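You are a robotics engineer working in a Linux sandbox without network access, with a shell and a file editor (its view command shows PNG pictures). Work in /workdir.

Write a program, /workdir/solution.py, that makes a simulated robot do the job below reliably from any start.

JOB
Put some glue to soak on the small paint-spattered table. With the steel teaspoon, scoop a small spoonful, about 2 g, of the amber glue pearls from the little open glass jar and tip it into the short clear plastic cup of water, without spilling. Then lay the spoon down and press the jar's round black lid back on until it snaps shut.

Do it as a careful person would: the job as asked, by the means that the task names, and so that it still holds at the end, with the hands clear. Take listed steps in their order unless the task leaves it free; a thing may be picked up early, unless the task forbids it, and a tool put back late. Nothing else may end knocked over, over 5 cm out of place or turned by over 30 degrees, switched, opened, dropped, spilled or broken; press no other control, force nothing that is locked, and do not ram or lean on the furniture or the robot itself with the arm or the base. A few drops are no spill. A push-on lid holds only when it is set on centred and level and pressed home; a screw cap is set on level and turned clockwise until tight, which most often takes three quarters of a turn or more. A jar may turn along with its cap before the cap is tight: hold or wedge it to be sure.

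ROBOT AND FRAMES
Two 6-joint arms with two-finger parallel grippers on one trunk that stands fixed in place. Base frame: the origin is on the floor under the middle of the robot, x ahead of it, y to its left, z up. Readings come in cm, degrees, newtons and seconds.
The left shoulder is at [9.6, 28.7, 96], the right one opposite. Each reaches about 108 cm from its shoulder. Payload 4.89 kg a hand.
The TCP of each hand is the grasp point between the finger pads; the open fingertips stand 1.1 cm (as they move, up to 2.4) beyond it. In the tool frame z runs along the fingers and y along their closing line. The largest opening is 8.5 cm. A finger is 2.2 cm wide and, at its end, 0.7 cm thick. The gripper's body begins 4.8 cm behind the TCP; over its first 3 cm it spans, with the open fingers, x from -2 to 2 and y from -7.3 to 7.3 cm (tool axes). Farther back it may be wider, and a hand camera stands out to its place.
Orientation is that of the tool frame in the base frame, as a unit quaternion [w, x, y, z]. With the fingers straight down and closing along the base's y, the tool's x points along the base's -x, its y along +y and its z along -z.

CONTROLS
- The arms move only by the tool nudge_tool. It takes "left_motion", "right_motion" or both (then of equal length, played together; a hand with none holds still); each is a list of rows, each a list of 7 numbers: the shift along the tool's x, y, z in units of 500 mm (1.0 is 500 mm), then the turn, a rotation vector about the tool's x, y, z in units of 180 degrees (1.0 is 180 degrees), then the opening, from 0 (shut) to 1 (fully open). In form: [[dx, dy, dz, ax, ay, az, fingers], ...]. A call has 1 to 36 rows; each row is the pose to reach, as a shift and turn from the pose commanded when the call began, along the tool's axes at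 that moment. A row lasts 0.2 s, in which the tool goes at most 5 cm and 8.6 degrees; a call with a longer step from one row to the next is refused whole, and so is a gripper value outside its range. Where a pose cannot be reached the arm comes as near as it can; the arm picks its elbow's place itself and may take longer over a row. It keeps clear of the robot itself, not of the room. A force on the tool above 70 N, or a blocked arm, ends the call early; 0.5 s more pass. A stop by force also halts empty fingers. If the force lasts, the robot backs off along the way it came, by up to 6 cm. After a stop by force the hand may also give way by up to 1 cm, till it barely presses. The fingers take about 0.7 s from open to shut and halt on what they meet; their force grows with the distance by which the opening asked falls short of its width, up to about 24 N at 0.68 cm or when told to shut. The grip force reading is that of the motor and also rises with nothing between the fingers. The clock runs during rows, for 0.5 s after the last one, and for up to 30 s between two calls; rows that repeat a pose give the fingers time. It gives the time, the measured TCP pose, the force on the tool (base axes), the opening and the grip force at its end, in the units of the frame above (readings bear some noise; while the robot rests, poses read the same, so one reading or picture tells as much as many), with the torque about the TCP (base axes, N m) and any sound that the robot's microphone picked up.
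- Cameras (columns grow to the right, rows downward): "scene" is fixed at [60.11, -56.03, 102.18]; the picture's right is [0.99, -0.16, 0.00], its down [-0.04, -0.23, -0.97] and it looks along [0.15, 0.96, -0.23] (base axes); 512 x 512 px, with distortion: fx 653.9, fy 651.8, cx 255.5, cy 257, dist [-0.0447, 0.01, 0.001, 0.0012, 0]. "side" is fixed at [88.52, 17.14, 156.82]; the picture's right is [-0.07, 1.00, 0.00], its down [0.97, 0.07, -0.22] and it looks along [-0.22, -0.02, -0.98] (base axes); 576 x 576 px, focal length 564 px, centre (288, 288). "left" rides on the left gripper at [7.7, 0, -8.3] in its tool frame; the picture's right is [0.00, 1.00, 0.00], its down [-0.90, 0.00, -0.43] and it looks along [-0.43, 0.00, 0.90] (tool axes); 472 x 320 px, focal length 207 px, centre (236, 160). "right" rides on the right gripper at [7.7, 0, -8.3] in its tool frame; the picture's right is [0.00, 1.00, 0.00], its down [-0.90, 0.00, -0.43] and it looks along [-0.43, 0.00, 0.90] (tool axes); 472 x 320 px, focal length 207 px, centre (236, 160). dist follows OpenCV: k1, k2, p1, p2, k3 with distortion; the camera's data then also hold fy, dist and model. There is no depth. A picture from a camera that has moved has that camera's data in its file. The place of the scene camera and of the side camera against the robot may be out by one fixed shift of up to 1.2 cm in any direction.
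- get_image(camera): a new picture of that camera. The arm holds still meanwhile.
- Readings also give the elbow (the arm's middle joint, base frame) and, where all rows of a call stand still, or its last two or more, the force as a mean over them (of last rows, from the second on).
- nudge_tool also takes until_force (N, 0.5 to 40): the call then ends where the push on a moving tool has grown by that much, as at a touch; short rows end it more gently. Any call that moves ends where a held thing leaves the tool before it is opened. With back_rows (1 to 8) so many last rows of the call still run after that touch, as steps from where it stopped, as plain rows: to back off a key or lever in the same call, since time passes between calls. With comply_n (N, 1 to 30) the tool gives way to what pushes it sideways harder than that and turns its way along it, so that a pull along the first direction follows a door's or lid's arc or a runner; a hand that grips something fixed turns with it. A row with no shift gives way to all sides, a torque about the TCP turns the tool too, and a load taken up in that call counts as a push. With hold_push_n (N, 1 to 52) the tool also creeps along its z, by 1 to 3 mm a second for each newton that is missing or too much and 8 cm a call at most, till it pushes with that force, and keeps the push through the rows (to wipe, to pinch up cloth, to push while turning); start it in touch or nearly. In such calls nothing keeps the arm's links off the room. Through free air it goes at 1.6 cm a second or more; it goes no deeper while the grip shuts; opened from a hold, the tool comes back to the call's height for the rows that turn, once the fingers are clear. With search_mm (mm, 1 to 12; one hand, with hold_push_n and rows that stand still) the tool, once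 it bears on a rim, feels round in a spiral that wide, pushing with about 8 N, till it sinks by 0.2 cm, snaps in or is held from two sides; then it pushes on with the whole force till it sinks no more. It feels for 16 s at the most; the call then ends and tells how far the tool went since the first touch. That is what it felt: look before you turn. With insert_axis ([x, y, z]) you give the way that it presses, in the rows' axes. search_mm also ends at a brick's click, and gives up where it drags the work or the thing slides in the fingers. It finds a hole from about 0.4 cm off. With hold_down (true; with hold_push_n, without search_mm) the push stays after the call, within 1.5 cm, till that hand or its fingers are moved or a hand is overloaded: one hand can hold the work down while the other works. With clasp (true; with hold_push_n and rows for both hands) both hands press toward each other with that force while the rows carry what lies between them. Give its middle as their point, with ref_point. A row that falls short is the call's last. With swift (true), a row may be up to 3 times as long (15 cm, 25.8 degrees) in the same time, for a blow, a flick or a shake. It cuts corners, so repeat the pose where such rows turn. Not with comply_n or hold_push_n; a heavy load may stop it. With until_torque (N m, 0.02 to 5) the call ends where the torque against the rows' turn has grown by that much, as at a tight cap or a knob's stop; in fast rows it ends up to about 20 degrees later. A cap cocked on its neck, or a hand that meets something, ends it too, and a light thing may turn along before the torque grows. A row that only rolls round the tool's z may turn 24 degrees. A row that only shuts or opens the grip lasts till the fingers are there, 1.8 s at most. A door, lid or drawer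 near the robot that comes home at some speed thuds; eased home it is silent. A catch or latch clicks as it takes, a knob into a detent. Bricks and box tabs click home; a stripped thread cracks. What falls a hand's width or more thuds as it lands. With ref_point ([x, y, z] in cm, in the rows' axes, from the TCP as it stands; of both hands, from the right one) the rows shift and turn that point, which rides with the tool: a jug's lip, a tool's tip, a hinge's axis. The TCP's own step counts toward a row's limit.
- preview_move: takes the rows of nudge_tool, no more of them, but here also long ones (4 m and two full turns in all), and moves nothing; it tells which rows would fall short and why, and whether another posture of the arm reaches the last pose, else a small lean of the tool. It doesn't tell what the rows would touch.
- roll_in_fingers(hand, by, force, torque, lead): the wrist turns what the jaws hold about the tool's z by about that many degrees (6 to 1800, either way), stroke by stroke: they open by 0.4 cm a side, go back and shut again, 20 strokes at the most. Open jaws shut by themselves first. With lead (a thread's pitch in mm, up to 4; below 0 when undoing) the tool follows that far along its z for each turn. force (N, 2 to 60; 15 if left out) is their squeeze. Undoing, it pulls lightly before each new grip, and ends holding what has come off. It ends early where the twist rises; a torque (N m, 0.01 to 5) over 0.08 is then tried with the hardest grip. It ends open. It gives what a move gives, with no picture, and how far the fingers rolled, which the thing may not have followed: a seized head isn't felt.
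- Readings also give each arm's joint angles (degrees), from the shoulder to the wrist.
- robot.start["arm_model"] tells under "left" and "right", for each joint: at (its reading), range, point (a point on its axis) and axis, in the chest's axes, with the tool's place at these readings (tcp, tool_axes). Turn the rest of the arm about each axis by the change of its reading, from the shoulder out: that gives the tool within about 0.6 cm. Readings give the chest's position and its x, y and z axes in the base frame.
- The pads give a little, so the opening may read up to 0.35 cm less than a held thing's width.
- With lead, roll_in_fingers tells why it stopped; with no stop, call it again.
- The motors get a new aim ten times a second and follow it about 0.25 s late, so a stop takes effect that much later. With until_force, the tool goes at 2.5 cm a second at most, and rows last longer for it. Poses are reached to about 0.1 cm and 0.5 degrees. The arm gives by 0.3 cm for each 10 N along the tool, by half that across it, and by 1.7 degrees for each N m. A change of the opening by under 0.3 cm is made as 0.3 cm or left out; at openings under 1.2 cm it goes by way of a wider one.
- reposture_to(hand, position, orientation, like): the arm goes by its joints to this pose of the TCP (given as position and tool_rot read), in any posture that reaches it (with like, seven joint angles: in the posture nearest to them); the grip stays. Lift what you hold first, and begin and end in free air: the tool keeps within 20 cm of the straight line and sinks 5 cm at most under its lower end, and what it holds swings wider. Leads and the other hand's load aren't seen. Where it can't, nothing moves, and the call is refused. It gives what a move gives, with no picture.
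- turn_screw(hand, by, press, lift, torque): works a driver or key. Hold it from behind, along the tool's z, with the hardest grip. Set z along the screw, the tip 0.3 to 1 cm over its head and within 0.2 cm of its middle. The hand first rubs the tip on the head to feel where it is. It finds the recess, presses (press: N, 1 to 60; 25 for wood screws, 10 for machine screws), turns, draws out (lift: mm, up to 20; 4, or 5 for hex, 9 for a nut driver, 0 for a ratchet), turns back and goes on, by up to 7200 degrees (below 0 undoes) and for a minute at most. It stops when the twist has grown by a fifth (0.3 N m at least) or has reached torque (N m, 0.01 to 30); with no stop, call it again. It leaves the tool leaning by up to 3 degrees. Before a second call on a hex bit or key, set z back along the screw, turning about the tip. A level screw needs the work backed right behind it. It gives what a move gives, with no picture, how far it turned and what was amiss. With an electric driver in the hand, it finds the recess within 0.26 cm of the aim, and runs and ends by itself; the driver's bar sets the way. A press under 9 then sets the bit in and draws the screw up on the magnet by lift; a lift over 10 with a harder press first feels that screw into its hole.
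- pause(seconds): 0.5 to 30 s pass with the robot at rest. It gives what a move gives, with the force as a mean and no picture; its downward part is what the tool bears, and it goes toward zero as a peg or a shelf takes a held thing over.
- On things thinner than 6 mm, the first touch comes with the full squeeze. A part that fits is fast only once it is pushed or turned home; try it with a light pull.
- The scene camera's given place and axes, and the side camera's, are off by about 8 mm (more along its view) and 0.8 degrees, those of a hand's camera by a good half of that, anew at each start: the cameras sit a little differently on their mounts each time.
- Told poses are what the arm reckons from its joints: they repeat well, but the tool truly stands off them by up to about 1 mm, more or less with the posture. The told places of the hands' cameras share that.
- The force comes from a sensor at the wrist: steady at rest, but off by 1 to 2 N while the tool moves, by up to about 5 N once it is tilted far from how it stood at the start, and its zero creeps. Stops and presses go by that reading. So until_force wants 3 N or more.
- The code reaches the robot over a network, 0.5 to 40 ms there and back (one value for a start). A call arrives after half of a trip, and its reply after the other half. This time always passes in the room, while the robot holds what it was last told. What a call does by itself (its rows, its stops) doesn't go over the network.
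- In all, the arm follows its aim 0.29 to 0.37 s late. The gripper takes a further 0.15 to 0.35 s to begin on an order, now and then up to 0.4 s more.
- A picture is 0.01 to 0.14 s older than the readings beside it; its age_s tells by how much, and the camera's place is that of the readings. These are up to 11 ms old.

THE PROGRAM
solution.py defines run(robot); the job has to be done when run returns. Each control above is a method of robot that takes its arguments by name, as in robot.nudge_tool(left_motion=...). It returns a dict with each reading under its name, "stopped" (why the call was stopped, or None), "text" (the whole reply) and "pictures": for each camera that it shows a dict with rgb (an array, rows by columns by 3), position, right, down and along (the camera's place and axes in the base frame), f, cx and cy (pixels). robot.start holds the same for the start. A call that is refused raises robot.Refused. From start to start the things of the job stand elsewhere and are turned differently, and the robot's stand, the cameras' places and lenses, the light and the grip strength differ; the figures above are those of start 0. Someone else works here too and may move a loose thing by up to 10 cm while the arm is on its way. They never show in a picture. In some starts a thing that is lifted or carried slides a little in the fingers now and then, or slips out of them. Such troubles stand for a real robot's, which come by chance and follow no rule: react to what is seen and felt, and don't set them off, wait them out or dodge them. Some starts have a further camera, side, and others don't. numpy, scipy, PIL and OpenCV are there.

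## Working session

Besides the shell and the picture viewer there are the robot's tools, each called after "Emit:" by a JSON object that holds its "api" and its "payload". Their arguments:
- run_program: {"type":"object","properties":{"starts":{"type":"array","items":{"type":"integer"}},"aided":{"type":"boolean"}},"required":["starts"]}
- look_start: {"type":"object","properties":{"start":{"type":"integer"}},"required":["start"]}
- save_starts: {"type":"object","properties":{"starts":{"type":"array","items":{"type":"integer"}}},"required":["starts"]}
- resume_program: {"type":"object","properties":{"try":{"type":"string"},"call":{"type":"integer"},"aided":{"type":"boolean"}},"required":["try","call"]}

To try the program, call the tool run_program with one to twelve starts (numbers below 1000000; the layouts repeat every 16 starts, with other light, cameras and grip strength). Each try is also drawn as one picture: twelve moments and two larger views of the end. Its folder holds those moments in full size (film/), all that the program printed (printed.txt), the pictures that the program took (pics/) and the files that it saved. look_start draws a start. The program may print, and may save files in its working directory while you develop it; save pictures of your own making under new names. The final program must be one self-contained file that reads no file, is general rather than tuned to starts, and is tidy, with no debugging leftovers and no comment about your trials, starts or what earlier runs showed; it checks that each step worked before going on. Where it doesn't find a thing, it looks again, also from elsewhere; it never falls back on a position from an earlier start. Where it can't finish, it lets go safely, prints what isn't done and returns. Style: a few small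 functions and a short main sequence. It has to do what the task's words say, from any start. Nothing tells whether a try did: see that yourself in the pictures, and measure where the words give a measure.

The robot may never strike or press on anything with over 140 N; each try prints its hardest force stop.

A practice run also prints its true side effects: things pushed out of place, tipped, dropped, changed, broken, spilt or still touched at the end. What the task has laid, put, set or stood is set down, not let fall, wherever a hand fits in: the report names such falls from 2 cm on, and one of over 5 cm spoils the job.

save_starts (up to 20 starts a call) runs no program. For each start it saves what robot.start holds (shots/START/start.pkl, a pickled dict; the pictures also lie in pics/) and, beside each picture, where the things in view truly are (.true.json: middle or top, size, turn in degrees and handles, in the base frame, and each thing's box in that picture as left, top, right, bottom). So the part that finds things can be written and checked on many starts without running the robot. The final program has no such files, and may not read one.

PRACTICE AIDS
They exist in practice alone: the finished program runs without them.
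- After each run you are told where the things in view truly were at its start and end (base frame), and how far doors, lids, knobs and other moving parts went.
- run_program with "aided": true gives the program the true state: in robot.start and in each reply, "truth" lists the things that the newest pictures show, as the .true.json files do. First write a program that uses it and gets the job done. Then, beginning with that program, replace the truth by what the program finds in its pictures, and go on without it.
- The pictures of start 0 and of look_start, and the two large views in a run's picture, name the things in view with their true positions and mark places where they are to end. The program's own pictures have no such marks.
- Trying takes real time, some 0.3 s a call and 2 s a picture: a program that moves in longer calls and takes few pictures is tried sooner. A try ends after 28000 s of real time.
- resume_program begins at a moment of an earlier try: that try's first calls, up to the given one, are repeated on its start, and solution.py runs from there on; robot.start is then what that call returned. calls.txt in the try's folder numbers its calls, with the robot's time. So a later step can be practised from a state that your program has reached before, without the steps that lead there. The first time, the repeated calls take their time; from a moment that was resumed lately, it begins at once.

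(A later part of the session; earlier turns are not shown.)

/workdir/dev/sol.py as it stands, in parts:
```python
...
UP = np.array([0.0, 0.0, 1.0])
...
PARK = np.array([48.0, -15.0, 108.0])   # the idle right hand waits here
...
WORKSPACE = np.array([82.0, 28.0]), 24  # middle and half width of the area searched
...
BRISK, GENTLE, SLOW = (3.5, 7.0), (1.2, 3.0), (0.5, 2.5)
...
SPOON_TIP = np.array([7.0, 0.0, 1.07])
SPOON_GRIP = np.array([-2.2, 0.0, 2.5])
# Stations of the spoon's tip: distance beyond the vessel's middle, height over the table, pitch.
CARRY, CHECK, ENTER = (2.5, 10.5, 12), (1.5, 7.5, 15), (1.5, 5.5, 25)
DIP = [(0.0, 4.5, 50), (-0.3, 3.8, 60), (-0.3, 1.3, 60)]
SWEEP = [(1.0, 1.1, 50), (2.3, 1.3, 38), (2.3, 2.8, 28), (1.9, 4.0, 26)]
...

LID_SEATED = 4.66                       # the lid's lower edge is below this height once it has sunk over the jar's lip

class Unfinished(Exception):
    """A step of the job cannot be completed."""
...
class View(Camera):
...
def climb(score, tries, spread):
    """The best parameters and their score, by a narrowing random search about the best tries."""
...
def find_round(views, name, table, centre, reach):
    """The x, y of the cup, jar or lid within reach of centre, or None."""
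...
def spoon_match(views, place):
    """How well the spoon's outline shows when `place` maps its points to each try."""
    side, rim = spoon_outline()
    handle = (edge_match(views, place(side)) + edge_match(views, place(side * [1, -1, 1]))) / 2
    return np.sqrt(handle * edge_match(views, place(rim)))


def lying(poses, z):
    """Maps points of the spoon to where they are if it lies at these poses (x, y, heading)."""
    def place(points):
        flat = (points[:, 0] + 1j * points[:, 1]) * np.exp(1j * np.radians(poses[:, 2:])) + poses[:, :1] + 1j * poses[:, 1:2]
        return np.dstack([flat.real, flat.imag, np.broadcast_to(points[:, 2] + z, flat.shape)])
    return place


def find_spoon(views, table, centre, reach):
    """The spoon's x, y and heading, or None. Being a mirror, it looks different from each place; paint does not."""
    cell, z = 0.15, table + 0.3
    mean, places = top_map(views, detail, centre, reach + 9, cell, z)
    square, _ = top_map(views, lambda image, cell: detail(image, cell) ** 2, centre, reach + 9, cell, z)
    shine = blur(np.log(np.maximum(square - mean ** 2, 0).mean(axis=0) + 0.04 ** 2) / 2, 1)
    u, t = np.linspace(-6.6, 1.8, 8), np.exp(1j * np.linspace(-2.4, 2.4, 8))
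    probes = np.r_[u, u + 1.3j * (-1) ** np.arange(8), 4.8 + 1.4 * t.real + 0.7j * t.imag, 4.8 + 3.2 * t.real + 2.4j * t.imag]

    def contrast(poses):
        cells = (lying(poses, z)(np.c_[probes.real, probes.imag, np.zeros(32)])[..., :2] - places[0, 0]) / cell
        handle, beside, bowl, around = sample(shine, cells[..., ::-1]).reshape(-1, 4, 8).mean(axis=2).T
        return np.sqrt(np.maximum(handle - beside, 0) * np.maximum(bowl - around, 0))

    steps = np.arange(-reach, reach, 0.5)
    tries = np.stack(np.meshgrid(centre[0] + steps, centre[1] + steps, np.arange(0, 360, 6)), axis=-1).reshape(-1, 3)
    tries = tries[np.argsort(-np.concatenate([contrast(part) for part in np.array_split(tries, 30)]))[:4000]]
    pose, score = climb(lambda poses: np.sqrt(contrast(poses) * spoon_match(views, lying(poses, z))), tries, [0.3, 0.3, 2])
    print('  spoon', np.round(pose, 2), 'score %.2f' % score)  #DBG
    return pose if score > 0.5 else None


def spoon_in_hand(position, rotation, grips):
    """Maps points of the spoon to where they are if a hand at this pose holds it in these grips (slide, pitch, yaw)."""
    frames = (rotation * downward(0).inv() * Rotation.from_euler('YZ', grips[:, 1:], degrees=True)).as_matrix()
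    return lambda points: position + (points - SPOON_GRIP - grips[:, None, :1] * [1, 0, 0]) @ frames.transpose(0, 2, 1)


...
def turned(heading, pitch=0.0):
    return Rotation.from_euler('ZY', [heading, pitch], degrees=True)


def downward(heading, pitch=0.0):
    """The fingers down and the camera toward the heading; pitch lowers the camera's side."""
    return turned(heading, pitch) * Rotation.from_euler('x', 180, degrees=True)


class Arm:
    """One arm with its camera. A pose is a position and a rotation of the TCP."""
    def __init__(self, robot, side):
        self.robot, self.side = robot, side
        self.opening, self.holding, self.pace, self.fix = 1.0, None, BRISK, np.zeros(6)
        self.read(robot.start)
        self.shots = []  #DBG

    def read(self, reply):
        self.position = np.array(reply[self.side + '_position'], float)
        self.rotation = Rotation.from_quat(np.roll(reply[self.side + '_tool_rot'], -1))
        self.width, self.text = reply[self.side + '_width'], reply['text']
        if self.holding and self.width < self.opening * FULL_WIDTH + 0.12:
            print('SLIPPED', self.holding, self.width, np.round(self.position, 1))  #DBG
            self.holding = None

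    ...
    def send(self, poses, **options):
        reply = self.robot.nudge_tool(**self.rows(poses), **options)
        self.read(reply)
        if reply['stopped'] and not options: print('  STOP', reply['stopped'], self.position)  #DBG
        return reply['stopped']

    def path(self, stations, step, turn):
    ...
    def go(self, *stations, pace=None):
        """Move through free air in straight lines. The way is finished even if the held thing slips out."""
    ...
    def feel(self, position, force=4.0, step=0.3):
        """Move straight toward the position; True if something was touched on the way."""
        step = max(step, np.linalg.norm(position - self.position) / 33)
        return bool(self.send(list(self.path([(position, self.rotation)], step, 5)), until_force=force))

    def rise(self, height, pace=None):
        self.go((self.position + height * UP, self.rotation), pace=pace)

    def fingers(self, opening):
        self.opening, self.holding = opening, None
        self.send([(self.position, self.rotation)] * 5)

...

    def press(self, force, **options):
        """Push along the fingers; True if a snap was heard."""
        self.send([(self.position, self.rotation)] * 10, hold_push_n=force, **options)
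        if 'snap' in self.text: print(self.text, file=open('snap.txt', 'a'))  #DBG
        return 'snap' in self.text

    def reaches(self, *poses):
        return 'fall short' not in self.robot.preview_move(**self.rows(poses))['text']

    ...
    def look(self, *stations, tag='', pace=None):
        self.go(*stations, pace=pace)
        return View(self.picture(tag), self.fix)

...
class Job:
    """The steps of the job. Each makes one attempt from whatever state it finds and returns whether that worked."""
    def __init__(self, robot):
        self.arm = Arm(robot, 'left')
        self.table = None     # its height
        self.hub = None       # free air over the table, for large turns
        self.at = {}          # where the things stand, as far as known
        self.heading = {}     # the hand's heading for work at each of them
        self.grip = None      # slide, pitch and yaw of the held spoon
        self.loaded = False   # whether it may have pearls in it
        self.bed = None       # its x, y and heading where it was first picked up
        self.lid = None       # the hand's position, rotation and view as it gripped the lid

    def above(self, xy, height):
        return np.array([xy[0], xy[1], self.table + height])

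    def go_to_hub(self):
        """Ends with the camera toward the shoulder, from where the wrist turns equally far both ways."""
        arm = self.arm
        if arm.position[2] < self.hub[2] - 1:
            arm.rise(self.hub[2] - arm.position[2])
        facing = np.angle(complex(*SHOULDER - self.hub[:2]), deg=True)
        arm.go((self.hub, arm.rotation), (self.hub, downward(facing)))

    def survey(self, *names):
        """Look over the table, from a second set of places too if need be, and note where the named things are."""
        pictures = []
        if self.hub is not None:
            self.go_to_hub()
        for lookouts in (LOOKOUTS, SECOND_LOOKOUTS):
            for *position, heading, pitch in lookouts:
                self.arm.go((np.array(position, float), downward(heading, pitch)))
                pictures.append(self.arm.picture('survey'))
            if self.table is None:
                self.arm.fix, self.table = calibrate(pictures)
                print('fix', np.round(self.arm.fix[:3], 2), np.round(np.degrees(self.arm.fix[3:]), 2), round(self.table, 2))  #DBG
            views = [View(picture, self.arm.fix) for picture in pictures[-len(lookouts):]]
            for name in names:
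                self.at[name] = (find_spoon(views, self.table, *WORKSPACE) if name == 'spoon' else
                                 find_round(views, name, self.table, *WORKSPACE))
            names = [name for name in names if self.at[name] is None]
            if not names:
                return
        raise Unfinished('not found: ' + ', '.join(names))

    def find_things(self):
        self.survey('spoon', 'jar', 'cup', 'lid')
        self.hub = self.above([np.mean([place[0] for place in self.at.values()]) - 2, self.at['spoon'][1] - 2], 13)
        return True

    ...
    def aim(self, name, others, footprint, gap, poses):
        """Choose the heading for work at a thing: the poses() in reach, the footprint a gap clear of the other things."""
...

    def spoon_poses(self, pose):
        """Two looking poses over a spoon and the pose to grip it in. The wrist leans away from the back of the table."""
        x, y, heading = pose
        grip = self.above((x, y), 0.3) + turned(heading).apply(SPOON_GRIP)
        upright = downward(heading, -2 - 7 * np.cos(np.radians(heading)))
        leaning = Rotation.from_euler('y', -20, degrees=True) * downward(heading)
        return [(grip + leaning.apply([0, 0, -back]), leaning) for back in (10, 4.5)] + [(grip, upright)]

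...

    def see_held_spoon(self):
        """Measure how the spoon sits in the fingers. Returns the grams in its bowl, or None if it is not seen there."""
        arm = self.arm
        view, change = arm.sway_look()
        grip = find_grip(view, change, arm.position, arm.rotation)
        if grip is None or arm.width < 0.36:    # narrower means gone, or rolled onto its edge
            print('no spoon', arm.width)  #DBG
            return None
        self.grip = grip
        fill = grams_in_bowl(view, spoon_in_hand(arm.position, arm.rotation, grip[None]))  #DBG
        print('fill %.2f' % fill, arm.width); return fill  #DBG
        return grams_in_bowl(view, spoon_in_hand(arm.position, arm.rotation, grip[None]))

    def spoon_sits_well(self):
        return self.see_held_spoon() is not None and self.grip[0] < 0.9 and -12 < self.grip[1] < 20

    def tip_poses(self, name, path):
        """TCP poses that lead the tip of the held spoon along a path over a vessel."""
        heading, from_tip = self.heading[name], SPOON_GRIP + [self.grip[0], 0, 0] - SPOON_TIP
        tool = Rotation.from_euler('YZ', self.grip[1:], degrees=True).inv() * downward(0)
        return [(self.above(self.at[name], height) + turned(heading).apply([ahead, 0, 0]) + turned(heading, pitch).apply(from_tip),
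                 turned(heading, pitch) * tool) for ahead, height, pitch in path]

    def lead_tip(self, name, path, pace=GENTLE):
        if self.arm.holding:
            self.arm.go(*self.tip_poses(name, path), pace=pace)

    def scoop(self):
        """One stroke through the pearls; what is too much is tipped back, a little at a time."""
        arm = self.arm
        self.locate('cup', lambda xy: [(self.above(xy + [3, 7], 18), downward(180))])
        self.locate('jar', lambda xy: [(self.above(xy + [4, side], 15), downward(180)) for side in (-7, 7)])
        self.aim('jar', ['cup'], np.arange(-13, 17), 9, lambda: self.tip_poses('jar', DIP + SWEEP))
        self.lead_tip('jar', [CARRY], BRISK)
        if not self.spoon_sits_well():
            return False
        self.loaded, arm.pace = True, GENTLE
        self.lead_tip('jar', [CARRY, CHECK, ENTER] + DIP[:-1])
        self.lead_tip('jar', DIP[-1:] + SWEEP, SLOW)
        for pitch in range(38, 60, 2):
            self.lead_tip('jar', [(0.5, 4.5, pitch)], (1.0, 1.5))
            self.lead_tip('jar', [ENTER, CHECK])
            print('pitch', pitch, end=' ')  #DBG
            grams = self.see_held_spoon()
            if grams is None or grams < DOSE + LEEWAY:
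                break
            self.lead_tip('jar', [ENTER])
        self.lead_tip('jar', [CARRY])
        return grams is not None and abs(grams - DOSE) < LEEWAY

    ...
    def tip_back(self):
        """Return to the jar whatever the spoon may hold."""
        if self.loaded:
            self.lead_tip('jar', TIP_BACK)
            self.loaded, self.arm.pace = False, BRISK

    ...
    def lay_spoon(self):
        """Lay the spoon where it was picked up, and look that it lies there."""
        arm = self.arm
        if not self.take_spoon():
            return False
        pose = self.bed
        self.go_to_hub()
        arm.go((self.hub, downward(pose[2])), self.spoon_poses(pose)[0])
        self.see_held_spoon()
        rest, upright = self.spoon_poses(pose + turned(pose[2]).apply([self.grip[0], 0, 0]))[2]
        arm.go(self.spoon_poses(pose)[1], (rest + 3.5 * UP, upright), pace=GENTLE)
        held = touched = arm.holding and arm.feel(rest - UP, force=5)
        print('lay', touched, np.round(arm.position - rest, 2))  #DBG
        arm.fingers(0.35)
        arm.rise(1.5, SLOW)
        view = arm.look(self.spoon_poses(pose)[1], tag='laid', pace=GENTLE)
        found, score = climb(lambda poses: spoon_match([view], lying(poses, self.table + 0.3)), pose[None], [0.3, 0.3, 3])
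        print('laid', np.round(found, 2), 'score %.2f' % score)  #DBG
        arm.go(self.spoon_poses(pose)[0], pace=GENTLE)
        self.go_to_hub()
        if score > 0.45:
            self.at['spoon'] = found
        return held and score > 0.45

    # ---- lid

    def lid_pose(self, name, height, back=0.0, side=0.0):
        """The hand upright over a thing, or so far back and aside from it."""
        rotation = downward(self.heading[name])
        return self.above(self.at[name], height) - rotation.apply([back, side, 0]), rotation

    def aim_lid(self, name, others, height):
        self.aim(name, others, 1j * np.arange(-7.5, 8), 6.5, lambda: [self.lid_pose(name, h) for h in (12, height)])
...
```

```bash
cd /workdir; python3 - <<'EOF'
s=open('dev/sol.py').read()
def rep(a,b):
    global s
    assert s.count(a)==1,(s.count(a),a)
    s=s.replace(a,b)
def between(a,b,new):
    global s
    i=s.index(a); j=s.index(b,i)
    s=s[:i]+new+s[j:]

between('def lying(poses, z):','def find_spoon(','''def lying(poses):
    """Maps points of the spoon to where they are if it lies at these poses (x, y, z, heading, pitch)."""
    def place(points):
        side = (points[:, 0] + 1j * points[:, 2]) * np.exp(-1j * np.radians(poses[:, 4:]))
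        plan = (side.real + 1j * points[:, 1]) * np.exp(1j * np.radians(poses[:, 3:4]))
        return poses[:, None, :3] + np.dstack([plan.real, plan.imag, side.imag])
    return place


''')
rep('''"""The spoon's x, y and heading, or None. Being''','''"""The pose of the spoon on the table, or None. Being''')
rep('lying(poses, z)(np.c_','lying(poses)(np.c_')
between('    tries = np.stack(np.meshgrid(centre[0] + steps','def spoon_in_hand','''    tries = np.stack(np.meshgrid(centre[0] + steps, centre[1] + steps, z, np.arange(0, 360, 6), 0), axis=-1).reshape(-1, 5)
    tries = tries[np.argsort(-np.concatenate([contrast(part) for part in np.array_split(tries, 30)]))[:4000]]
    pose, score = climb(lambda poses: np.sqrt(contrast(poses) * spoon_match(views, lying(poses))), tries, [0.3, 0.3, 0, 2, 0])
    print('  spoon', np.round(pose, 2), 'score %.2f' % score)  #DBG
    return pose if score > 0.58 else None


def find_leaning_spoon(views, table, jar):
    """The pose of the spoon with its bowl in the jar and its handle on the rim, or None."""
    ahead, aside, heading, pitch = np.random.default_rng(0).uniform([-4.5, -1.5, 0, 10], [-2, 1.5, 360, 40], (40000, 4)).T
    plan = complex(*jar) + (ahead + 1j * aside) * np.exp(1j * np.radians(heading))
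    tries = np.c_[plan.real, plan.imag, table + 3.9 - (ahead + 3.6) * np.tan(np.radians(pitch)), heading, pitch]
    pose, score = climb(lambda poses: spoon_match(views, lying(poses)), tries, [0.2, 0.2, 0.2, 2, 2])
    print('  leaning', np.round(pose, 2), 'score %.2f' % score)  #DBG
    return pose if score > 0.45 else None


def refind_spoon(view, pose):
    """The spoon's pose if one close view shows it near this one, else None."""
    pose, score = climb(lambda poses: spoon_match([view], lying(poses)), pose[None], [0.3, 0.3, 0, 3, 0])
    print('spoon look', np.round(pose, 2), 'score %.2f' % score)  #DBG
    return pose if score > 0.45 else None


''')
rep('''        self.opening, self.holding, self.pace, self.fix = 1.0, None, BRISK, np.zeros(6)
''','''        self.opening, self.holding, self.snapped, self.pace, self.fix = 1.0, None, False, BRISK, np.zeros(6)
''')
rep('''        self.width, self.text = reply[self.side + '_width'], reply['text']
''','''        self.width = reply[self.side + '_width']
        self.snapped |= 'snap' in reply['text']
''')
between('    def press(self, force','    def reaches','''    def press(self, force, **options):
        """Push along the fingers; True if a snap has been heard by now."""
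        self.send([(self.position, self.rotation)] * 10, hold_push_n=force, **options)
        return self.snapped

''')
rep('''self.at[name] = (find_spoon(views, self.table, *WORKSPACE) if name == 'spoon' else
                                 find_round(views, name, self.table, *WORKSPACE))''','''self.at[name] = self.spot_spoon(views) if name == 'spoon' else find_round(views, name, self.table, *WORKSPACE)''')
rep('''        self.bed = None       # its x, y and heading where it was first picked up''','''        self.bed = None       # the pose in which it was first picked up''')
between('    def spoon_poses(self, pose):','    def see_held_spoon','''    def spot_spoon(self, views):
        """The spoon's pose on the table, or else in the jar, into which it may have fallen."""
        pose = find_spoon(views, self.table, *WORKSPACE)
        if pose is None and self.bed is not None:
            views = [self.arm.look((self.above(self.at['jar'] + [6, side], 14), downward(180)), tag='injar') for side in (-6, 0, 6)]
            pose = find_leaning_spoon(views, self.table, self.at['jar'])
        return pose

    def spoon_poses(self, pose, slide=0.0):
        """Two looking poses over a spoon and the pose to grip it in. The wrist leans away from the back of the table."""
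        heading, pitch = pose[3:]
        grip = pose[:3] + turned(heading, pitch).apply(SPOON_GRIP + [slide, 0, 0])
        upright = downward(heading, pitch - 2 - 7 * np.cos(np.radians(heading)))
        leaning = Rotation.from_euler('y', -20, degrees=True) * downward(heading)
        return [(grip + leaning.apply([0, 0, -back]), leaning) for back in (10, 4.5)] + [(grip, upright)]

    def turn_to_spoon(self, pose):
        """Turn at the hub as near to the spoon's heading as the wrist can. Returns the turn that is left over."""
        self.go_to_hub()
        for offset in np.outer([0, -3, 3, -6, 6, -9, 9, -12, 12], [0, 0, 0, 1, 0]):
            margins = pose + offset + np.outer([-2, 2], [0, 0, 0, 1, 0])
            if all(self.arm.reaches((self.hub, downward(p[3])), *self.spoon_poses(p)) for p in margins):
                self.arm.go((self.hub, downward(pose[3] + offset[3])))
                return offset
        raise Unfinished('the spoon is out of reach')

    def sight_spoon(self, pose, offset):
        """Look at the spoon from near and from nearer. Returns its pose, or None if it is not there."""
        for stage in (0, 1):
            found = refind_spoon(self.arm.look(self.spoon_poses(pose + offset)[stage], tag='spoon'), pose)
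            if found is None:
                self.arm.go(self.spoon_poses(pose + offset)[0])
                return None
            pose = found
        return pose

    def level_spoon(self, pose):
        """Press the end of the handle flat: a spoon that has fallen may lie aslant, and would roll in the fingers."""
        arm, rotation = self.arm, downward(pose[3], -20 * np.cos(np.radians(pose[3])))
        touch = pose[:3] + turned(pose[3]).apply([-5.5, 0, 0]) - rotation.apply([0, 0, 2.4])
        arm.fingers(0)
        arm.go((touch + 2 * UP, rotation), pace=GENTLE)
        arm.feel(touch - 0.5 * UP)
        print('level', np.round(arm.position - touch, 2))  #DBG
        arm.rise(2, SLOW)
        arm.opening = 0.35

    def pinch_spoon(self, pose):
        """Grip the handle with the fingertips just off the table, or just outside the jar's rim."""
        arm = self.arm
        grip, upright = self.spoon_poses(pose, -1.2 if pose[4] else 0)[2]
        arm.go((grip + 1.2 * UP, upright), pace=GENTLE)
        arm.feel(grip - 0.8 * UP)
        print('touch', np.round(arm.position - grip, 2))  #DBG
        if arm.position[2] < grip[2] + 0.4:
            arm.rise(0.15)
            if not arm.grip('spoon', 0, 0.55, 1.2):
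                arm.fingers(0.35)
        arm.rise(1.5, SLOW)
        if not pose[4]:
            arm.go(*self.spoon_poses(pose)[1::-1], pace=GENTLE)

    def take_spoon(self):
        arm = self.arm
        if arm.holding:
            return True
        arm.opening = 0.35
        if 'spoon' not in self.at:
            self.survey('spoon')
        pose = self.at.pop('spoon')
        offset, in_jar = self.turn_to_spoon(pose), pose[4] > 0
        pose = self.sight_spoon(pose, offset)
        if pose is not None and self.bed is not None and not in_jar:
            self.level_spoon(pose + offset)
            pose = self.sight_spoon(pose, offset)
        if pose is None:
            return False
        self.bed = pose + offset if self.bed is None else self.bed
        self.pinch_spoon(pose + offset)
        self.grip, self.loaded = np.zeros(3), in_jar
        self.tip_back()
        self.go_to_hub()
        if arm.holding: self.see_held_spoon()  #DBG
        return arm.holding

''')
rep('''        return self.see_held_spoon() is not None and self.grip[0] < 0.9 and -12 < self.grip[1] < 20
''','''        """Whether the spoon sits in the fingers much as it does when freshly gripped."""
        fresh = 2 + 7 * np.cos(np.radians(self.bed[3]))
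        return self.see_held_spoon() is not None and abs(self.grip[0]) < 0.6 and abs(self.grip[1] - fresh) < 8
''')
between('        pose = self.bed\n','    # ---- lid','''        self.go_to_hub()
        high, low, _ = self.spoon_poses(self.bed)
        arm.go((self.hub, downward(self.bed[3])), high)
        self.see_held_spoon()
        rest, upright = self.spoon_poses(self.bed, self.grip[0])[2]
        arm.go(low, (rest + 3.5 * UP, upright), pace=GENTLE)
        set_down = arm.holding and arm.feel(rest - UP, force=5)
        print('lay', set_down, np.round(arm.position - rest, 2))  #DBG
        arm.fingers(0.35)
        arm.rise(1.5, SLOW)
        found = refind_spoon(arm.look(low, tag='laid', pace=GENTLE), self.bed)
        arm.go(high, pace=GENTLE)
        self.go_to_hub()
        if found is not None:
            self.at['spoon'] = found
        return set_down and found is not None

''')
rep('''        for pitch in range(38, 60, 2):
''','''        for pitch in range(self.tilt, 60):
''')
rep('''        self.lead_tip('jar', [CARRY])
        return grams is not None''','''        self.tilt = min(self.tilt, pitch - 2)
        self.lead_tip('jar', [CARRY])
        return grams is not None''')
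rep('''        self.bed = None ''','''        self.tilt = 45        # the pitch from which on pearls are tipped off it
        self.bed = None ''')
rep('''LID_SEATED = 4.66                       # the lid's lower edge is below this height once it has sunk over the jar's lip''','''LID_SEATED = 4.66                       # the lid's lower edge is below this height once it has sunk over the jar's lip''')
open('dev/sol.py','w').write(s)
EOF
python3 -c "
import sys; sys.path.insert(0,'dev'); import sol"
cat > dev/e13.py <<'EOF'

def run(robot):
    job = Job(robot); arm = job.arm
    Arm(robot, 'right').go((PARK, downward(180)))
    job.find_things()
    for _ in range(5):
        if job.take_spoon(): break
    last = None
    for k in range(70):
        p = 15 if k % 4 < 2 else 40
        arm.go((job.hub + UP * (0 if k % 2 else -2), downward(180, p)), pace=GENTLE)
        if not arm.holding: print('gone', k); break
        if k % 4: continue
        r = robot.get_image(camera='left'); t = r['truth']['things'] if isinstance(r['truth'], dict) else r['truth']
        s = [x for x in t if 'spoon' in x['name']][0]; c = arm.rotation.inv().apply(s['centre'] - arm.position)
        now = np.r_[c[0], c[2], s['tilt'] - p, arm.width]
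        if last is None or np.abs((now - last) / [.15, .15, 2, .03]).max() > 1:
            print(k, np.round(now, 2), end='; '); last = now
    job.lay_spoon()
EOF
sed 's/^SPOON_GRIP = np.array(\[-2.2/SPOON_GRIP = np.array([-1.2/' dev/sol.py | cat - dev/e13.py > solution.py; grep -n "^SPOON_GRIP" solution.py
```

```text
32:SPOON_GRIP = np.array([-1.2, 0.0, 2.5])
```

Emit:
{"api": "run_program", "payload": {"starts": [67,59,51], "aided": true}}

```text
start 67: the program ran to its end; ended at 228 s after 144 calls; force stops 0; side effects: none; picture: runs/036_start67/film.png
truly, at the start (base frame, cm): teaspoon middle [82.9, 35.5, 67.1], turned -161.0 degrees; glue pearls jar middle [67.5, 20.9, 68.5], turned -59.0 degrees; plastic water cup middle [68.0, 11.0, 69.9], turned -90.0 degrees; paint rag middle [68.3, 45.6, 67.9], its own corners [[60.0, 44.1, 65.7], [73.7, 41.1, 66.4], [76.0, 46.0, 66.4], [63.0, 49.4, 66.1]], 36% lying open; square-headed lily slat middle [50.6, 65.9, 98.2], turned 0.0 degrees; pale lily slat middle [59.1, 65.9, 98.1], turned 0.0 degrees; coppered lily slat middle [42.5, 65.9, 97.9], turned 0.0 degrees; grape slat middle [67.9, 65.9, 98.0], turned 0.0 degrees; water lily slat middle [34.5, 65.9, 97.9], turned 0.0 degrees; rinsing mug middle [76.0, 52.4, 69.6], turned 135.0 degrees; plastic palette middle [79.3, 37.0, 66.2], turned -90.0 degrees; laurel slat middle [26.8, 65.8, 97.6], turned 0.0 degrees; glue pearls lid middle [83.0, 19.0, 66.6], turned -90.0 degrees; silvered olive slat middle [19.0, 65.8, 97.5], turned 0.0 degrees
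truly, at the end (base frame, cm): teaspoon middle [84.1, 35.6, 67.2], turned -160.0 degrees; glue pearls jar middle [67.5, 20.9, 68.5], turned -59.0 degrees; plastic water cup middle [68.0, 11.0, 69.9], turned -90.0 degrees; plastic palette middle [79.4, 36.7, 66.2], turned -90.0 degrees; paint rag middle [68.4, 45.5, 67.9], its own corners [[60.1, 43.9, 65.7], [73.7, 41.0, 66.4], [76.0, 46.0, 66.4], [63.0, 49.4, 66.1]], 36% lying open; rinsing mug middle [76.0, 52.4, 69.6], turned 135.0 degrees; glue pearls lid middle [83.0, 19.0, 66.6], turned -90.0 degrees; fine brush middle [98.0, 37.3, 84.9], turned 77.0 degrees; dark blue pot lid middle [99.6, 33.3, 73.6], turned -92.0 degrees; fine brush middle [90.9, 17.7, 66.2], turned 94.0 degrees; picture card middle [98.8, 41.8, 84.5], turned -90.0 degrees; red pot lid middle [99.6, 39.2, 73.6], turned -89.0 degrees; dark blue paint pot middle [99.6, 33.3, 70.6], turned -92.0 degrees; wicker basket middle [99.2, 41.1, 79.2], turned -88.0 degrees; green earth pot lid middle [99.6, 25.6, 73.6], turned -88.0 degrees; red paint pot middle [99.6, 39.2, 70.6], turned -89.0 degrees
fix [-0.06  0.25 -1.09] [-0.12  0.56  0.31] 66.03
  spoon [ 82.92  35.53  66.33 198.73   0.  ] score 0.65
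(jar 0.37) (cup 0.45) (lid 0.30) spoon look [ 82.99  35.5   66.33 198.51   0.  ] score 0.80
spoon look [ 83.02  35.51  66.33 198.81   0.  ] score 0.76
touch [ 0.05 -0.    0.  ]
grip spoon 0.74
held [-0.3 -0.2  0.7] score 1.22 fill 0.00 0.74
0 [ 1.5   1.79 -1.    0.74]; 12 [1.36 2.01 3.   0.74]; 16 [ 0.87  2.3  14.    0.7 ]; 44 [ 0.39  2.19 16.    0.66]; held [ 0.1 23.2  0.3] score 0.72 fill 0.00 0.66
lay True [-0.    0.    0.05]
spoon look [ 84.14  35.64  66.33 199.99   0.  ] score 0.83

start 59: the program ran to its end; ended at 310 s after 192 calls; force stops 0; side effects: none; picture: runs/036_start59/film.png
truly, at the start (base frame, cm): teaspoon middle [94.4, 38.7, 67.1], turned -13.0 degrees; glue pearls jar middle [90.0, 9.7, 68.5], turned 21.0 degrees; plastic water cup middle [76.1, 12.7, 69.9], turned 4.0 degrees; paint rag middle [78.3, 45.6, 67.9], its own corners [[70.0, 44.1, 65.7], [83.7, 41.1, 66.4], [86.0, 46.0, 66.4], [73.0, 49.4, 66.1]], 36% lying open; coppered lily slat middle [52.5, 65.9, 97.9], turned 0.0 degrees; square-headed lily slat middle [60.6, 65.9, 98.2], turned 0.0 degrees; water lily slat middle [44.5, 65.9, 97.9], turned 0.0 degrees; pale lily slat middle [69.1, 65.9, 98.1], turned 0.0 degrees; laurel slat middle [36.8, 65.8, 97.6], turned 0.0 degrees; grape slat middle [77.9, 65.9, 98.0], turned 0.0 degrees; plastic palette middle [89.3, 37.0, 66.2], turned -90.0 degrees; rinsing mug middle [86.0, 52.4, 69.6], turned 135.0 degrees; silvered olive slat middle [29.0, 65.8, 97.5], turned 0.0 degrees
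truly, at the end (base frame, cm): teaspoon middle [94.4, 38.5, 67.2], turned -15.0 degrees; glue pearls jar middle [90.0, 9.7, 68.5], turned 21.0 degrees; plastic water cup middle [76.1, 12.7, 69.9], turned 4.0 degrees; plastic palette middle [89.4, 36.6, 66.2], turned -90.0 degrees; paint rag middle [78.3, 45.5, 67.9], its own corners [[70.1, 44.0, 65.7], [83.6, 40.7, 66.4], [86.0, 46.0, 66.4], [73.0, 49.4, 66.1]], 37% lying open; rinsing mug middle [86.0, 52.4, 69.6], turned 135.0 degrees; glue pearls lid middle [93.0, 19.0, 66.6], turned -90.0 degrees; dark blue pot lid middle [109.6, 33.3, 73.6], turned -92.0 degrees; wicker basket middle [109.2, 41.1, 79.2], turned -88.0 degrees; fine brush middle [110.1, 37.6, 84.9], turned 81.0 degrees; red paint pot middle [109.6, 39.2, 70.6], turned -89.0 degrees; dark blue paint pot middle [109.6, 33.3, 70.6], turned -92.0 degrees; picture card middle [110.4, 42.2, 84.5], turned -85.0 degrees; green earth pot lid middle [109.6, 25.6, 73.6], turned -88.0 degrees; white paint pot middle [109.6, 45.2, 70.6], turned -91.0 degrees; fine brush middle [100.9, 17.7, 66.2], turned 94.0 degrees
fix [-0.38  0.61 -0.46] [-0.13 -0.04 -0.02] 66.1
  spoon [ 94.46  38.74  66.4  347.65   0.  ] score 0.85
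(jar 0.32) (cup 0.45) (lid 0.27) spoon look [ 94.42  38.77  66.4  346.59   0.  ] score 1.01
spoon look [ 94.44  38.76  66.4  346.13   0.  ] score 0.86
touch [ 0.03 -0.01  0.06]
grip spoon 0.72
SLIPPED spoon 0.0 [93.3 39.  70.6]
  STOP stopped in row 5 (left hand): the held thing left the tool; the commanded pose is now the measured one [93.3  39.05 70.56]
  spoon [ 94.3   38.88  66.4  346.64   0.  ] score 0.84
spoon look [ 94.12  38.97  66.4  345.49   0.  ] score 0.96
spoon look [ 94.13  38.75  66.4  348.     0.  ] score 0.80
level [0.06 0.02 0.66]
spoon look [ 94.11  38.71  66.4  346.71   0.  ] score 1.02
spoon look [ 94.08  38.85  66.4  344.7    0.  ] score 0.85
touch [0.06 0.03 0.07]
grip spoon 0.68
held [ 0.9 21.4 -0.1] score 1.39 fill 0.00 0.6
0 [-0.57  2.08 18.    0.6 ]; 12 [-0.95  1.98 19.    0.6 ]; 16 [-0.98  1.82 20.    0.6 ]; 20 [-1.01  1.52 19.    0.56]; 52 [-1.01  1.35 21.    0.56]; 56 [-0.98  0.99 23.    0.56]; 68 [-0.97  0.9  20.    0.56]; held [ 2.2  8.6 -0.4] score 1.17 fill 0.00 0.56
lay True [0.05 0.02 0.16]
spoon look [ 94.49  38.66  66.4  344.83   0.  ] score 0.70

start 51: the program ran to its end; ended at 221 s after 144 calls; force stops 0; side effects: none; picture: runs/036_start51/film.png
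truly, at the start (base frame, cm): teaspoon middle [82.9, 35.5, 67.1], turned -161.0 degrees; glue pearls jar middle [67.5, 20.9, 68.5], turned -59.0 degrees; plastic water cup middle [68.0, 11.0, 69.9], turned -90.0 degrees; square-headed lily slat middle [50.6, 65.9, 98.2], turned 0.0 degrees; coppered lily slat middle [42.5, 65.9, 97.9], turned 0.0 degrees; pale lily slat middle [59.1, 65.9, 98.1], turned 0.0 degrees; water lily slat middle [34.5, 65.9, 97.9], turned 0.0 degrees; grape slat middle [67.9, 65.9, 98.0], turned 0.0 degrees; laurel slat middle [26.8, 65.8, 97.6], turned 0.0 degrees; paint rag middle [68.3, 45.6, 67.9], its own corners [[60.0, 44.1, 65.7], [73.7, 41.1, 66.4], [76.0, 46.0, 66.4], [63.0, 49.4, 66.1]], 36% lying open; silvered olive slat middle [19.0, 65.8, 97.5], turned 0.0 degrees; rinsing mug middle [76.0, 52.4, 69.6], turned 135.0 degrees; hook chain middle [16.9, 62.2, 68.5], turned to 0.0 degrees (shut -70.0, open 70.0); glue pearls lid middle [83.0, 19.0, 66.6], turned -90.0 degrees; plastic palette middle [79.3, 37.0, 66.2], turned -90.0 degrees; olive slat middle [11.3, 65.8, 97.5], turned 0.0 degrees
truly, at the end (base frame, cm): teaspoon middle [83.4, 35.6, 67.1], turned -162.0 degrees; glue pearls jar middle [67.5, 20.9, 68.5], turned -59.0 degrees; plastic water cup middle [68.0, 11.0, 69.9], turned -90.0 degrees; plastic palette middle [79.4, 36.9, 66.2], turned -90.0 degrees; paint rag middle [68.3, 45.6, 67.9], its own corners [[60.0, 44.1, 65.7], [73.7, 41.1, 66.4], [76.0, 46.0, 66.4], [63.0, 49.4, 66.1]], 36% lying open; rinsing mug middle [76.0, 52.4, 69.6], turned 135.0 degrees; glue pearls lid middle [83.0, 19.0, 66.6], turned -90.0 degrees; fine brush middle [98.0, 37.3, 84.9], turned 77.0 degrees; dark blue pot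 lid middle [99.6, 33.3, 73.6], turned -92.0 degrees; fine brush middle [90.9, 17.7, 66.2], turned 94.0 degrees; picture card middle [98.8, 41.8, 84.5], turned -90.0 degrees; red pot lid middle [99.6, 39.2, 73.6], turned -89.0 degrees; wicker basket middle [99.2, 41.1, 79.2], turned -88.0 degrees; dark blue paint pot middle [99.6, 33.3, 70.6], turned -92.0 degrees; green earth pot lid middle [99.6, 25.6, 73.6], turned -88.0 degrees; red paint pot middle [99.6, 39.2, 70.6], turned -89.0 degrees
truly, parts that move: hook chain turns from -70 (shut) to 70 (open) degrees: 0 at the start, 0 to 0 on the way, 0 at the end
fix [-0.56 -0.42  0.01] [-0.23  0.14 -0.21] 66.12
  spoon [ 82.7   35.79  66.42 203.31   0.  ] score 0.82
(jar 0.42) (cup 0.40) (lid 0.45) spoon look [ 82.82  35.41  66.42 198.45   0.  ] score 0.75
spoon look [ 82.82  35.41  66.42 198.35   0.  ] score 0.71
touch [ 0.    0.04 -0.03]
grip spoon 0.73
held [-0.  -5.2  0.6] score 1.43 fill 0.00 0.73
0 [ 1.23  1.76 -4.    0.73]; 52 [1.19 1.84 0.   0.73]; 60 [1.07 2.11 5.   0.73]; held [-0.2  9.3  0.6] score 1.32 fill 0.00 0.73
lay True [0.03 0.02 0.09]
spoon look [ 83.27  35.62  66.42 198.84   0.  ] score 0.84
```

```bash
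cd /workdir; python3 - <<'EOF'
s=open('dev/sol.py').read()
def rep(a,b):
    global s
    assert s.count(a)==1,(s.count(a),a)
    s=s.replace(a,b)
rep('SPOON_GRIP = np.array([-2.2,','SPOON_GRIP = np.array([-1.7,')
rep('''        high, low, _ = self.spoon_poses(self.bed)
''','''        high, low, (rest, upright) = self.spoon_poses(self.bed)
''')
rep('''        rest, upright = self.spoon_poses(self.bed, self.grip[0])[2]
        arm.go(low, (rest + 3.5 * UP, upright), pace=GENTLE)
''','''        arm.go(low, (rest + 2.2 * UP, upright), pace=GENTLE)
''')
rep('''        found = refind_spoon(arm.look(low, tag='laid', pace=GENTLE), self.bed)
        arm.go(high, pace=GENTLE)
''','''        slid = np.r_[turned(self.bed[3]).apply([self.grip[0], 0, 0]), 0, 0]
        found = refind_spoon(arm.look(low, high, tag='laid', pace=GENTLE), self.bed - slid)
''')
rep("self.spoon_poses(pose, -1.2 if pose[4] else 0)","self.spoon_poses(pose, -1.0 if pose[4] else 0)")
open('dev/sol.py','w').write(s)
EOF
cat > dev/e14.py <<'EOF'

def run(robot):
    job = Job(robot); arm = job.arm
    def truth():
        r = robot.get_image(camera='left'); t = r['truth']['things'] if isinstance(r['truth'], dict) else r['truth']
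        print('TRUE', [(x['centre'], x['yaw'], x['tilt']) for x in t if 'spoon' in x['name'] or 'jar' in x['name']])
    Arm(robot, 'right').go((PARK, downward(180)))
    job.find_things()
    try:
        for station in ([CHECK], [(0.5, 4.5, 46)], [CHECK, CARRY]):
            for _ in range(3):
                if job.take_spoon(): break
            job.aim('jar', ['cup'], np.arange(-13, 17), 9, lambda: job.tip_poses('jar', DIP + SWEEP))
            job.lead_tip('jar', [CARRY]); job.see_held_spoon()
            job.lead_tip('jar', [CARRY, CHECK, ENTER] + DIP[:-1])
            job.lead_tip('jar', DIP[-1:] + SWEEP, SLOW)
            job.lead_tip('jar', [(0.5, 4.5, 45)], (1.0, 1.5)); job.lead_tip('jar', [ENTER] + station)
            arm.fingers(0.25); arm.rise(4); arm.go((job.above(job.at['jar'] + [6, 0], 16), downward(180))); truth()
        for _ in range(3):
            if job.take_spoon(): break
        job.lay_spoon()
    except Unfinished as e:
        print(e)
    pickle.dump((job.arm.shots, job.arm.fix, job.table, BOWLS), open('shots.pkl', 'wb'))
EOF
cat dev/sol.py dev/e14.py > solution.py
```

```text
(no output)
```

Emit:
{"api": "run_program", "payload": {"starts": [65,68], "aided": true}}

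```text
start 65: the program ran to its end; ended at 370 s after 244 calls; force stops 0; side effects: none; picture: runs/037_start65/film.png
truly, at the start (base frame, cm): teaspoon middle [82.7, 31.0, 67.1], turned -176.0 degrees; glue pearls jar middle [75.0, 22.0, 68.5], turned -90.0 degrees; plastic water cup middle [76.4, 12.1, 69.9], turned -113.0 degrees; coppered lily slat middle [47.4, 65.9, 97.9], turned 0.0 degrees; square-headed lily slat middle [55.6, 65.9, 98.2], turned 0.0 degrees; pale lily slat middle [64.1, 65.9, 98.1], turned 0.0 degrees; water lily slat middle [39.5, 65.9, 97.9], turned 0.0 degrees; grape slat middle [72.9, 65.9, 98.0], turned 0.0 degrees; paint rag middle [73.3, 45.6, 67.9], its own corners [[65.0, 44.1, 65.7], [78.7, 41.1, 66.4], [81.0, 46.0, 66.4], [68.0, 49.4, 66.1]], 36% lying open; rinsing mug middle [81.0, 52.4, 69.6], turned 135.0 degrees; plastic palette middle [84.3, 37.0, 66.2], turned -90.0 degrees
truly, at the end (base frame, cm): teaspoon middle [82.1, 30.5, 67.1], turned -178.0 degrees; glue pearls jar middle [75.0, 22.0, 68.5], turned -90.0 degrees; plastic water cup middle [76.4, 12.1, 69.9], turned -113.0 degrees; plastic palette middle [84.4, 36.8, 66.2], turned -90.0 degrees; glue pearls lid middle [88.0, 19.0, 66.6], turned -90.0 degrees; paint rag middle [73.3, 45.6, 67.9], its own corners [[65.1, 44.1, 65.7], [78.7, 41.0, 66.4], [81.0, 46.0, 66.4], [68.0, 49.4, 66.1]], 36% lying open; fine brush middle [95.9, 17.7, 66.2], turned 94.0 degrees; rinsing mug middle [81.0, 52.4, 69.6], turned 135.0 degrees; fine brush middle [103.0, 37.3, 84.9], turned 77.0 degrees; fine brush middle [97.8, 15.4, 66.4], turned 87.0 degrees; green earth pot lid middle [104.6, 25.6, 73.6], turned -88.0 degrees; dark blue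 pot lid middle [104.6, 33.3, 73.6], turned -92.0 degrees; green earth paint pot middle [104.6, 25.6, 70.6], turned -88.0 degrees; dark blue paint pot middle [104.6, 33.3, 70.6], turned -92.0 degrees; fine brush middle [99.3, 14.9, 66.3], turned 87.0 degrees; violet pot lid middle [104.6, 19.7, 73.6], turned -91.0 degrees
fix [-0.25 -0.07 -0.56] [-0.31  0.03  0.02] 66.07
  spoon [ 82.7   31.04  66.37 183.54   0.  ] score 1.01
(jar 0.43) (cup 0.41) (lid 0.43) spoon look [ 82.7   30.95  66.37 183.23   0.  ] score 0.89
spoon look [ 82.67  30.95  66.37 183.06   0.  ] score 0.87
touch [ 0.08  0.01 -0.03]
grip spoon 0.76
held [ 0.1 -4.7 -0.2] score 1.68 fill 0.00 0.76
aim jar 180
held [ 0.  -4.  -0.1] score 1.82 fill 0.00 0.76
TRUE [([78.8, 21.9, 71.1], 179.0, 31), ([75.0, 22.0, 68.5], -90.0, 0)]
  spoon [103.83  11.85  66.37 275.39   0.  ] score 0.51
  leaning [ 78.71  21.93  70.21 178.12  24.98] score 0.54
spoon look [ 79.03  21.88  70.21 177.95  24.98] score 0.49
spoon look [ 79.02  21.9   70.21 178.4   24.98] score 0.46
touch [ 0.04  0.04 -0.74]
grip spoon 0.76
held [-0.6 -7.6  0.3] score 1.64 fill 0.00 0.76
aim jar 180
held [-0.5 -7.7  0.5] score 1.79 fill 0.00 0.76
TRUE [([79.1, 21.8, 71.5], 175.0, 41), ([75.0, 22.0, 68.5], -90.0, 0)]
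  spoon [100.3   15.47  66.37 271.59   0.  ] score 0.53
  leaning [ 79.45  21.76  70.63 176.18  38.52] score 0.51
spoon look [ 79.24  21.61  70.63 175.95  38.52] score 0.60
spoon look [ 79.76  21.6   70.63 174.48  38.52] score 0.53
touch [-0.05  0.   -0.82]
grip spoon 0.76
held [ -0.4 -13.6   0.3] score 1.70 fill 0.00 0.76
aim jar 180
held [ -0.4 -12.2   0.1] score 1.64 fill 0.00 0.76
TRUE [([79.2, 21.7, 71.4], 179.0, 35), ([75.0, 22.0, 68.5], -90.0, 0)]
  spoon [103.22  16.77  66.37 279.69   0.  ] score 0.46
  leaning [ 79.63  21.77  70.61 179.44  33.34] score 0.50
spoon look [ 79.08  21.59  70.61 181.7   33.34] score 0.62
spoon look [ 79.73  21.63  70.61 177.76  33.34] score 0.52
touch [ 0.09  0.01 -0.79]
grip spoon 0.81
held [ -0.5 -11.8   0.9] score 1.54 fill 0.00 0.81
held [ -0.5 -11.4   0.9] score 1.41 fill 0.00 0.81
lay True [0.03 0.02 0.03]
spoon look [ 82.24  30.47  66.37 183.24   0.  ] score 0.76

start 68: the program ran to its end; ended at 396 s after 248 calls; force stops 0; side effects: none; picture: runs/037_start68/film.png
truly, at the start (base frame, cm): teaspoon middle [78.8, 36.0, 67.0], turned 18.0 degrees; glue pearls jar middle [71.7, 22.8, 68.5], turned 72.0 degrees; plastic water cup middle [73.4, 12.7, 69.9], turned -173.0 degrees; square-headed lily slat middle [55.6, 65.9, 98.2], turned 0.0 degrees; coppered lily slat middle [47.5, 65.9, 97.9], turned 0.0 degrees; pale lily slat middle [64.1, 65.9, 98.1], turned 0.0 degrees; water lily slat middle [39.5, 65.9, 97.9], turned 0.0 degrees; grape slat middle [72.9, 65.9, 98.0], turned 0.0 degrees; paint rag middle [73.3, 45.6, 67.9], its own corners [[65.0, 44.1, 65.7], [78.7, 41.1, 66.4], [81.0, 46.0, 66.4], [68.0, 49.4, 66.1]], 36% lying open; laurel slat middle [31.8, 65.8, 97.6], turned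 0.0 degrees; rinsing mug middle [81.0, 52.4, 69.6], turned 135.0 degrees; plastic palette middle [84.3, 37.0, 66.2], turned -90.0 degrees; glue pearls lid middle [88.0, 19.0, 66.6], turned -90.0 degrees
truly, at the end (base frame, cm): teaspoon middle [79.4, 36.1, 67.0], turned 19.0 degrees; glue pearls jar middle [71.7, 22.8, 68.5], turned 73.0 degrees; plastic water cup middle [73.4, 12.7, 69.9], turned -173.0 degrees; paint rag middle [73.4, 45.5, 67.9], its own corners [[65.1, 44.0, 65.7], [78.7, 41.0, 66.4], [81.0, 46.0, 66.4], [68.0, 49.4, 66.1]], 36% lying open; plastic palette middle [84.4, 36.8, 66.2], turned -90.0 degrees; rinsing mug middle [81.0, 52.4, 69.6], turned 135.0 degrees; glue pearls lid middle [88.0, 19.0, 66.6], turned -90.0 degrees; fine brush middle [95.9, 17.7, 66.2], turned 94.0 degrees; picture card middle [103.8, 41.8, 84.5], turned -90.0 degrees; red paint pot middle [104.6, 39.2, 70.6], turned -89.0 degrees; fine brush middle [97.8, 15.4, 66.4], turned 87.0 degrees; white paint pot middle [104.6, 45.2, 70.6], turned -91.0 degrees; fine brush middle [99.3, 14.9, 66.3], turned 87.0 degrees; raw sienna paint pot middle [104.6, 51.1, 70.6], turned -88.0 degrees; fine brush middle [100.5, 13.2, 66.3], turned 87.0 degrees; fine brush middle [107.6, 20.1, 74.2], turned 97.0 degrees
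fix [ 0.2  -0.06 -0.15] [ 0.3  -0.27  0.45] 66.07
  spoon [78.77 36.11 66.37 17.07  0.  ] score 0.88
(jar 0.46) (cup 0.41) (lid 0.40) spoon look [78.73 35.8  66.37 18.84  0.  ] score 0.69
spoon look [78.63 35.87 66.37 17.55  0.  ] score 0.69
touch [ 0.02 -0.01 -0.08]
grip spoon 0.76
held [-0.3  9.1  0. ] score 1.73 fill 0.00 0.76
aim jar 180
held [-0.3  9.1 -0.1] score 1.85 fill 0.00 0.76
TRUE [([75.5, 22.7, 71.1], 178.0, 30), ([71.7, 22.8, 68.5], 72.0, 0)]
  spoon [103.22  20.41  66.37  87.68   0.  ] score 0.45
  leaning [ 75.69  22.78  70.19 179.06  24.54] score 0.53
spoon look [ 75.68  22.7   70.19 178.93  24.54] score 0.56
spoon look [ 75.63  22.76  70.19 179.17  24.54] score 0.64
touch [ 0.02  0.01 -0.78]
grip spoon 0.8
held [-0.5 -8.  -0.7] score 1.37 fill 0.00 0.8
aim jar 180
held [-0.5 -9.1 -1. ] score 1.62 fill 0.01 0.76
TRUE [([75.9, 22.7, 71.6], -179.0, 42), ([71.7, 22.8, 68.5], 73.0, 0)]
  spoon [103.46  20.43  66.37  87.1    0.  ] score 0.48
  leaning [ 76.09  22.66  70.64 181.09  40.32] score 0.50
spoon look [ 76.44  22.64  70.64 178.96  40.32] score 0.68
spoon look [ 76.53  22.79  70.64 182.36  40.32] score 0.61
touch [-0.02 -0.03 -0.82]
grip spoon 0.76
held [ -0.4 -12.3  -0.9] score 1.31 fill 0.00 0.76
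aim jar 180
held [ -0.3 -12.8  -0.8] score 1.53 fill 0.00 0.76
TRUE [([75.9, 22.7, 71.3], -179.0, 31), ([71.7, 22.8, 68.5], 73.0, 0)]
  spoon [103.14  20.47  66.37  86.91   0.  ] score 0.46
  leaning [ 76.21  22.76  70.65 182.51  30.1 ] score 0.57
spoon look [ 76.53  22.73  70.65 181.41  30.1 ] score 0.65
spoon look [ 76.05  22.67  70.65 180.79  30.1 ] score 0.50
touch [ 0.03 -0.01 -0.82]
grip spoon 0.8
held [-0.5 -8.9 -0. ] score 1.30 fill 0.00 0.8
held [ -0.4 -10.    0.7] score 1.31 fill 0.00 0.8
lay True [-0.   -0.02 -0.  ]
spoon look [79.41 36.05 66.37 20.22  0.  ] score 0.79
```

```bash
cd /workdir; sed -i 's/return pose if score > 0.45 else None/return pose if score > 0.41 else None/' dev/sol.py; cat > dev/e15.py <<'EOF'

def run(robot):
    job = Job(robot); arm = job.arm
    arm.fix = np.r_[-0.57, -0.42, 0, np.radians([-0.22, 0.15, -0.2])]; job.table = 66.13
    job.bed = np.array([82.82, 35.46, 66.43, 199.35, 0]); job.at = dict(cup=np.array([68, 11.0]), jar=np.array([67.5, 20.9]))
    job.hub = job.above([73.3, 33.4], 13)
    P = arm.picture
    def pic(tag=''):
        p = P(tag)
        if tag == 'spoon':
            r = robot.get_image(camera='left'); t = r['truth']['things'] if isinstance(r['truth'], dict) else r['truth']
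            print('TRUE', [(x['centre'], x['yaw'], x['tilt']) for x in t if 'spoon' in x['name']])
        return p
    arm.picture = pic
    for _ in range(3):
        if job.take_spoon(): break
    print('lay', job.lay_spoon())
    pickle.dump((job.arm.shots, job.arm.fix, job.table, BOWLS), open('shots.pkl', 'wb'))
EOF
cat dev/sol.py dev/e15.py > solution.py; tail -2 runs/035_start51/calls.txt
```

```text
106 159.9 s nudge_tool
107 159.9 s get_image
```

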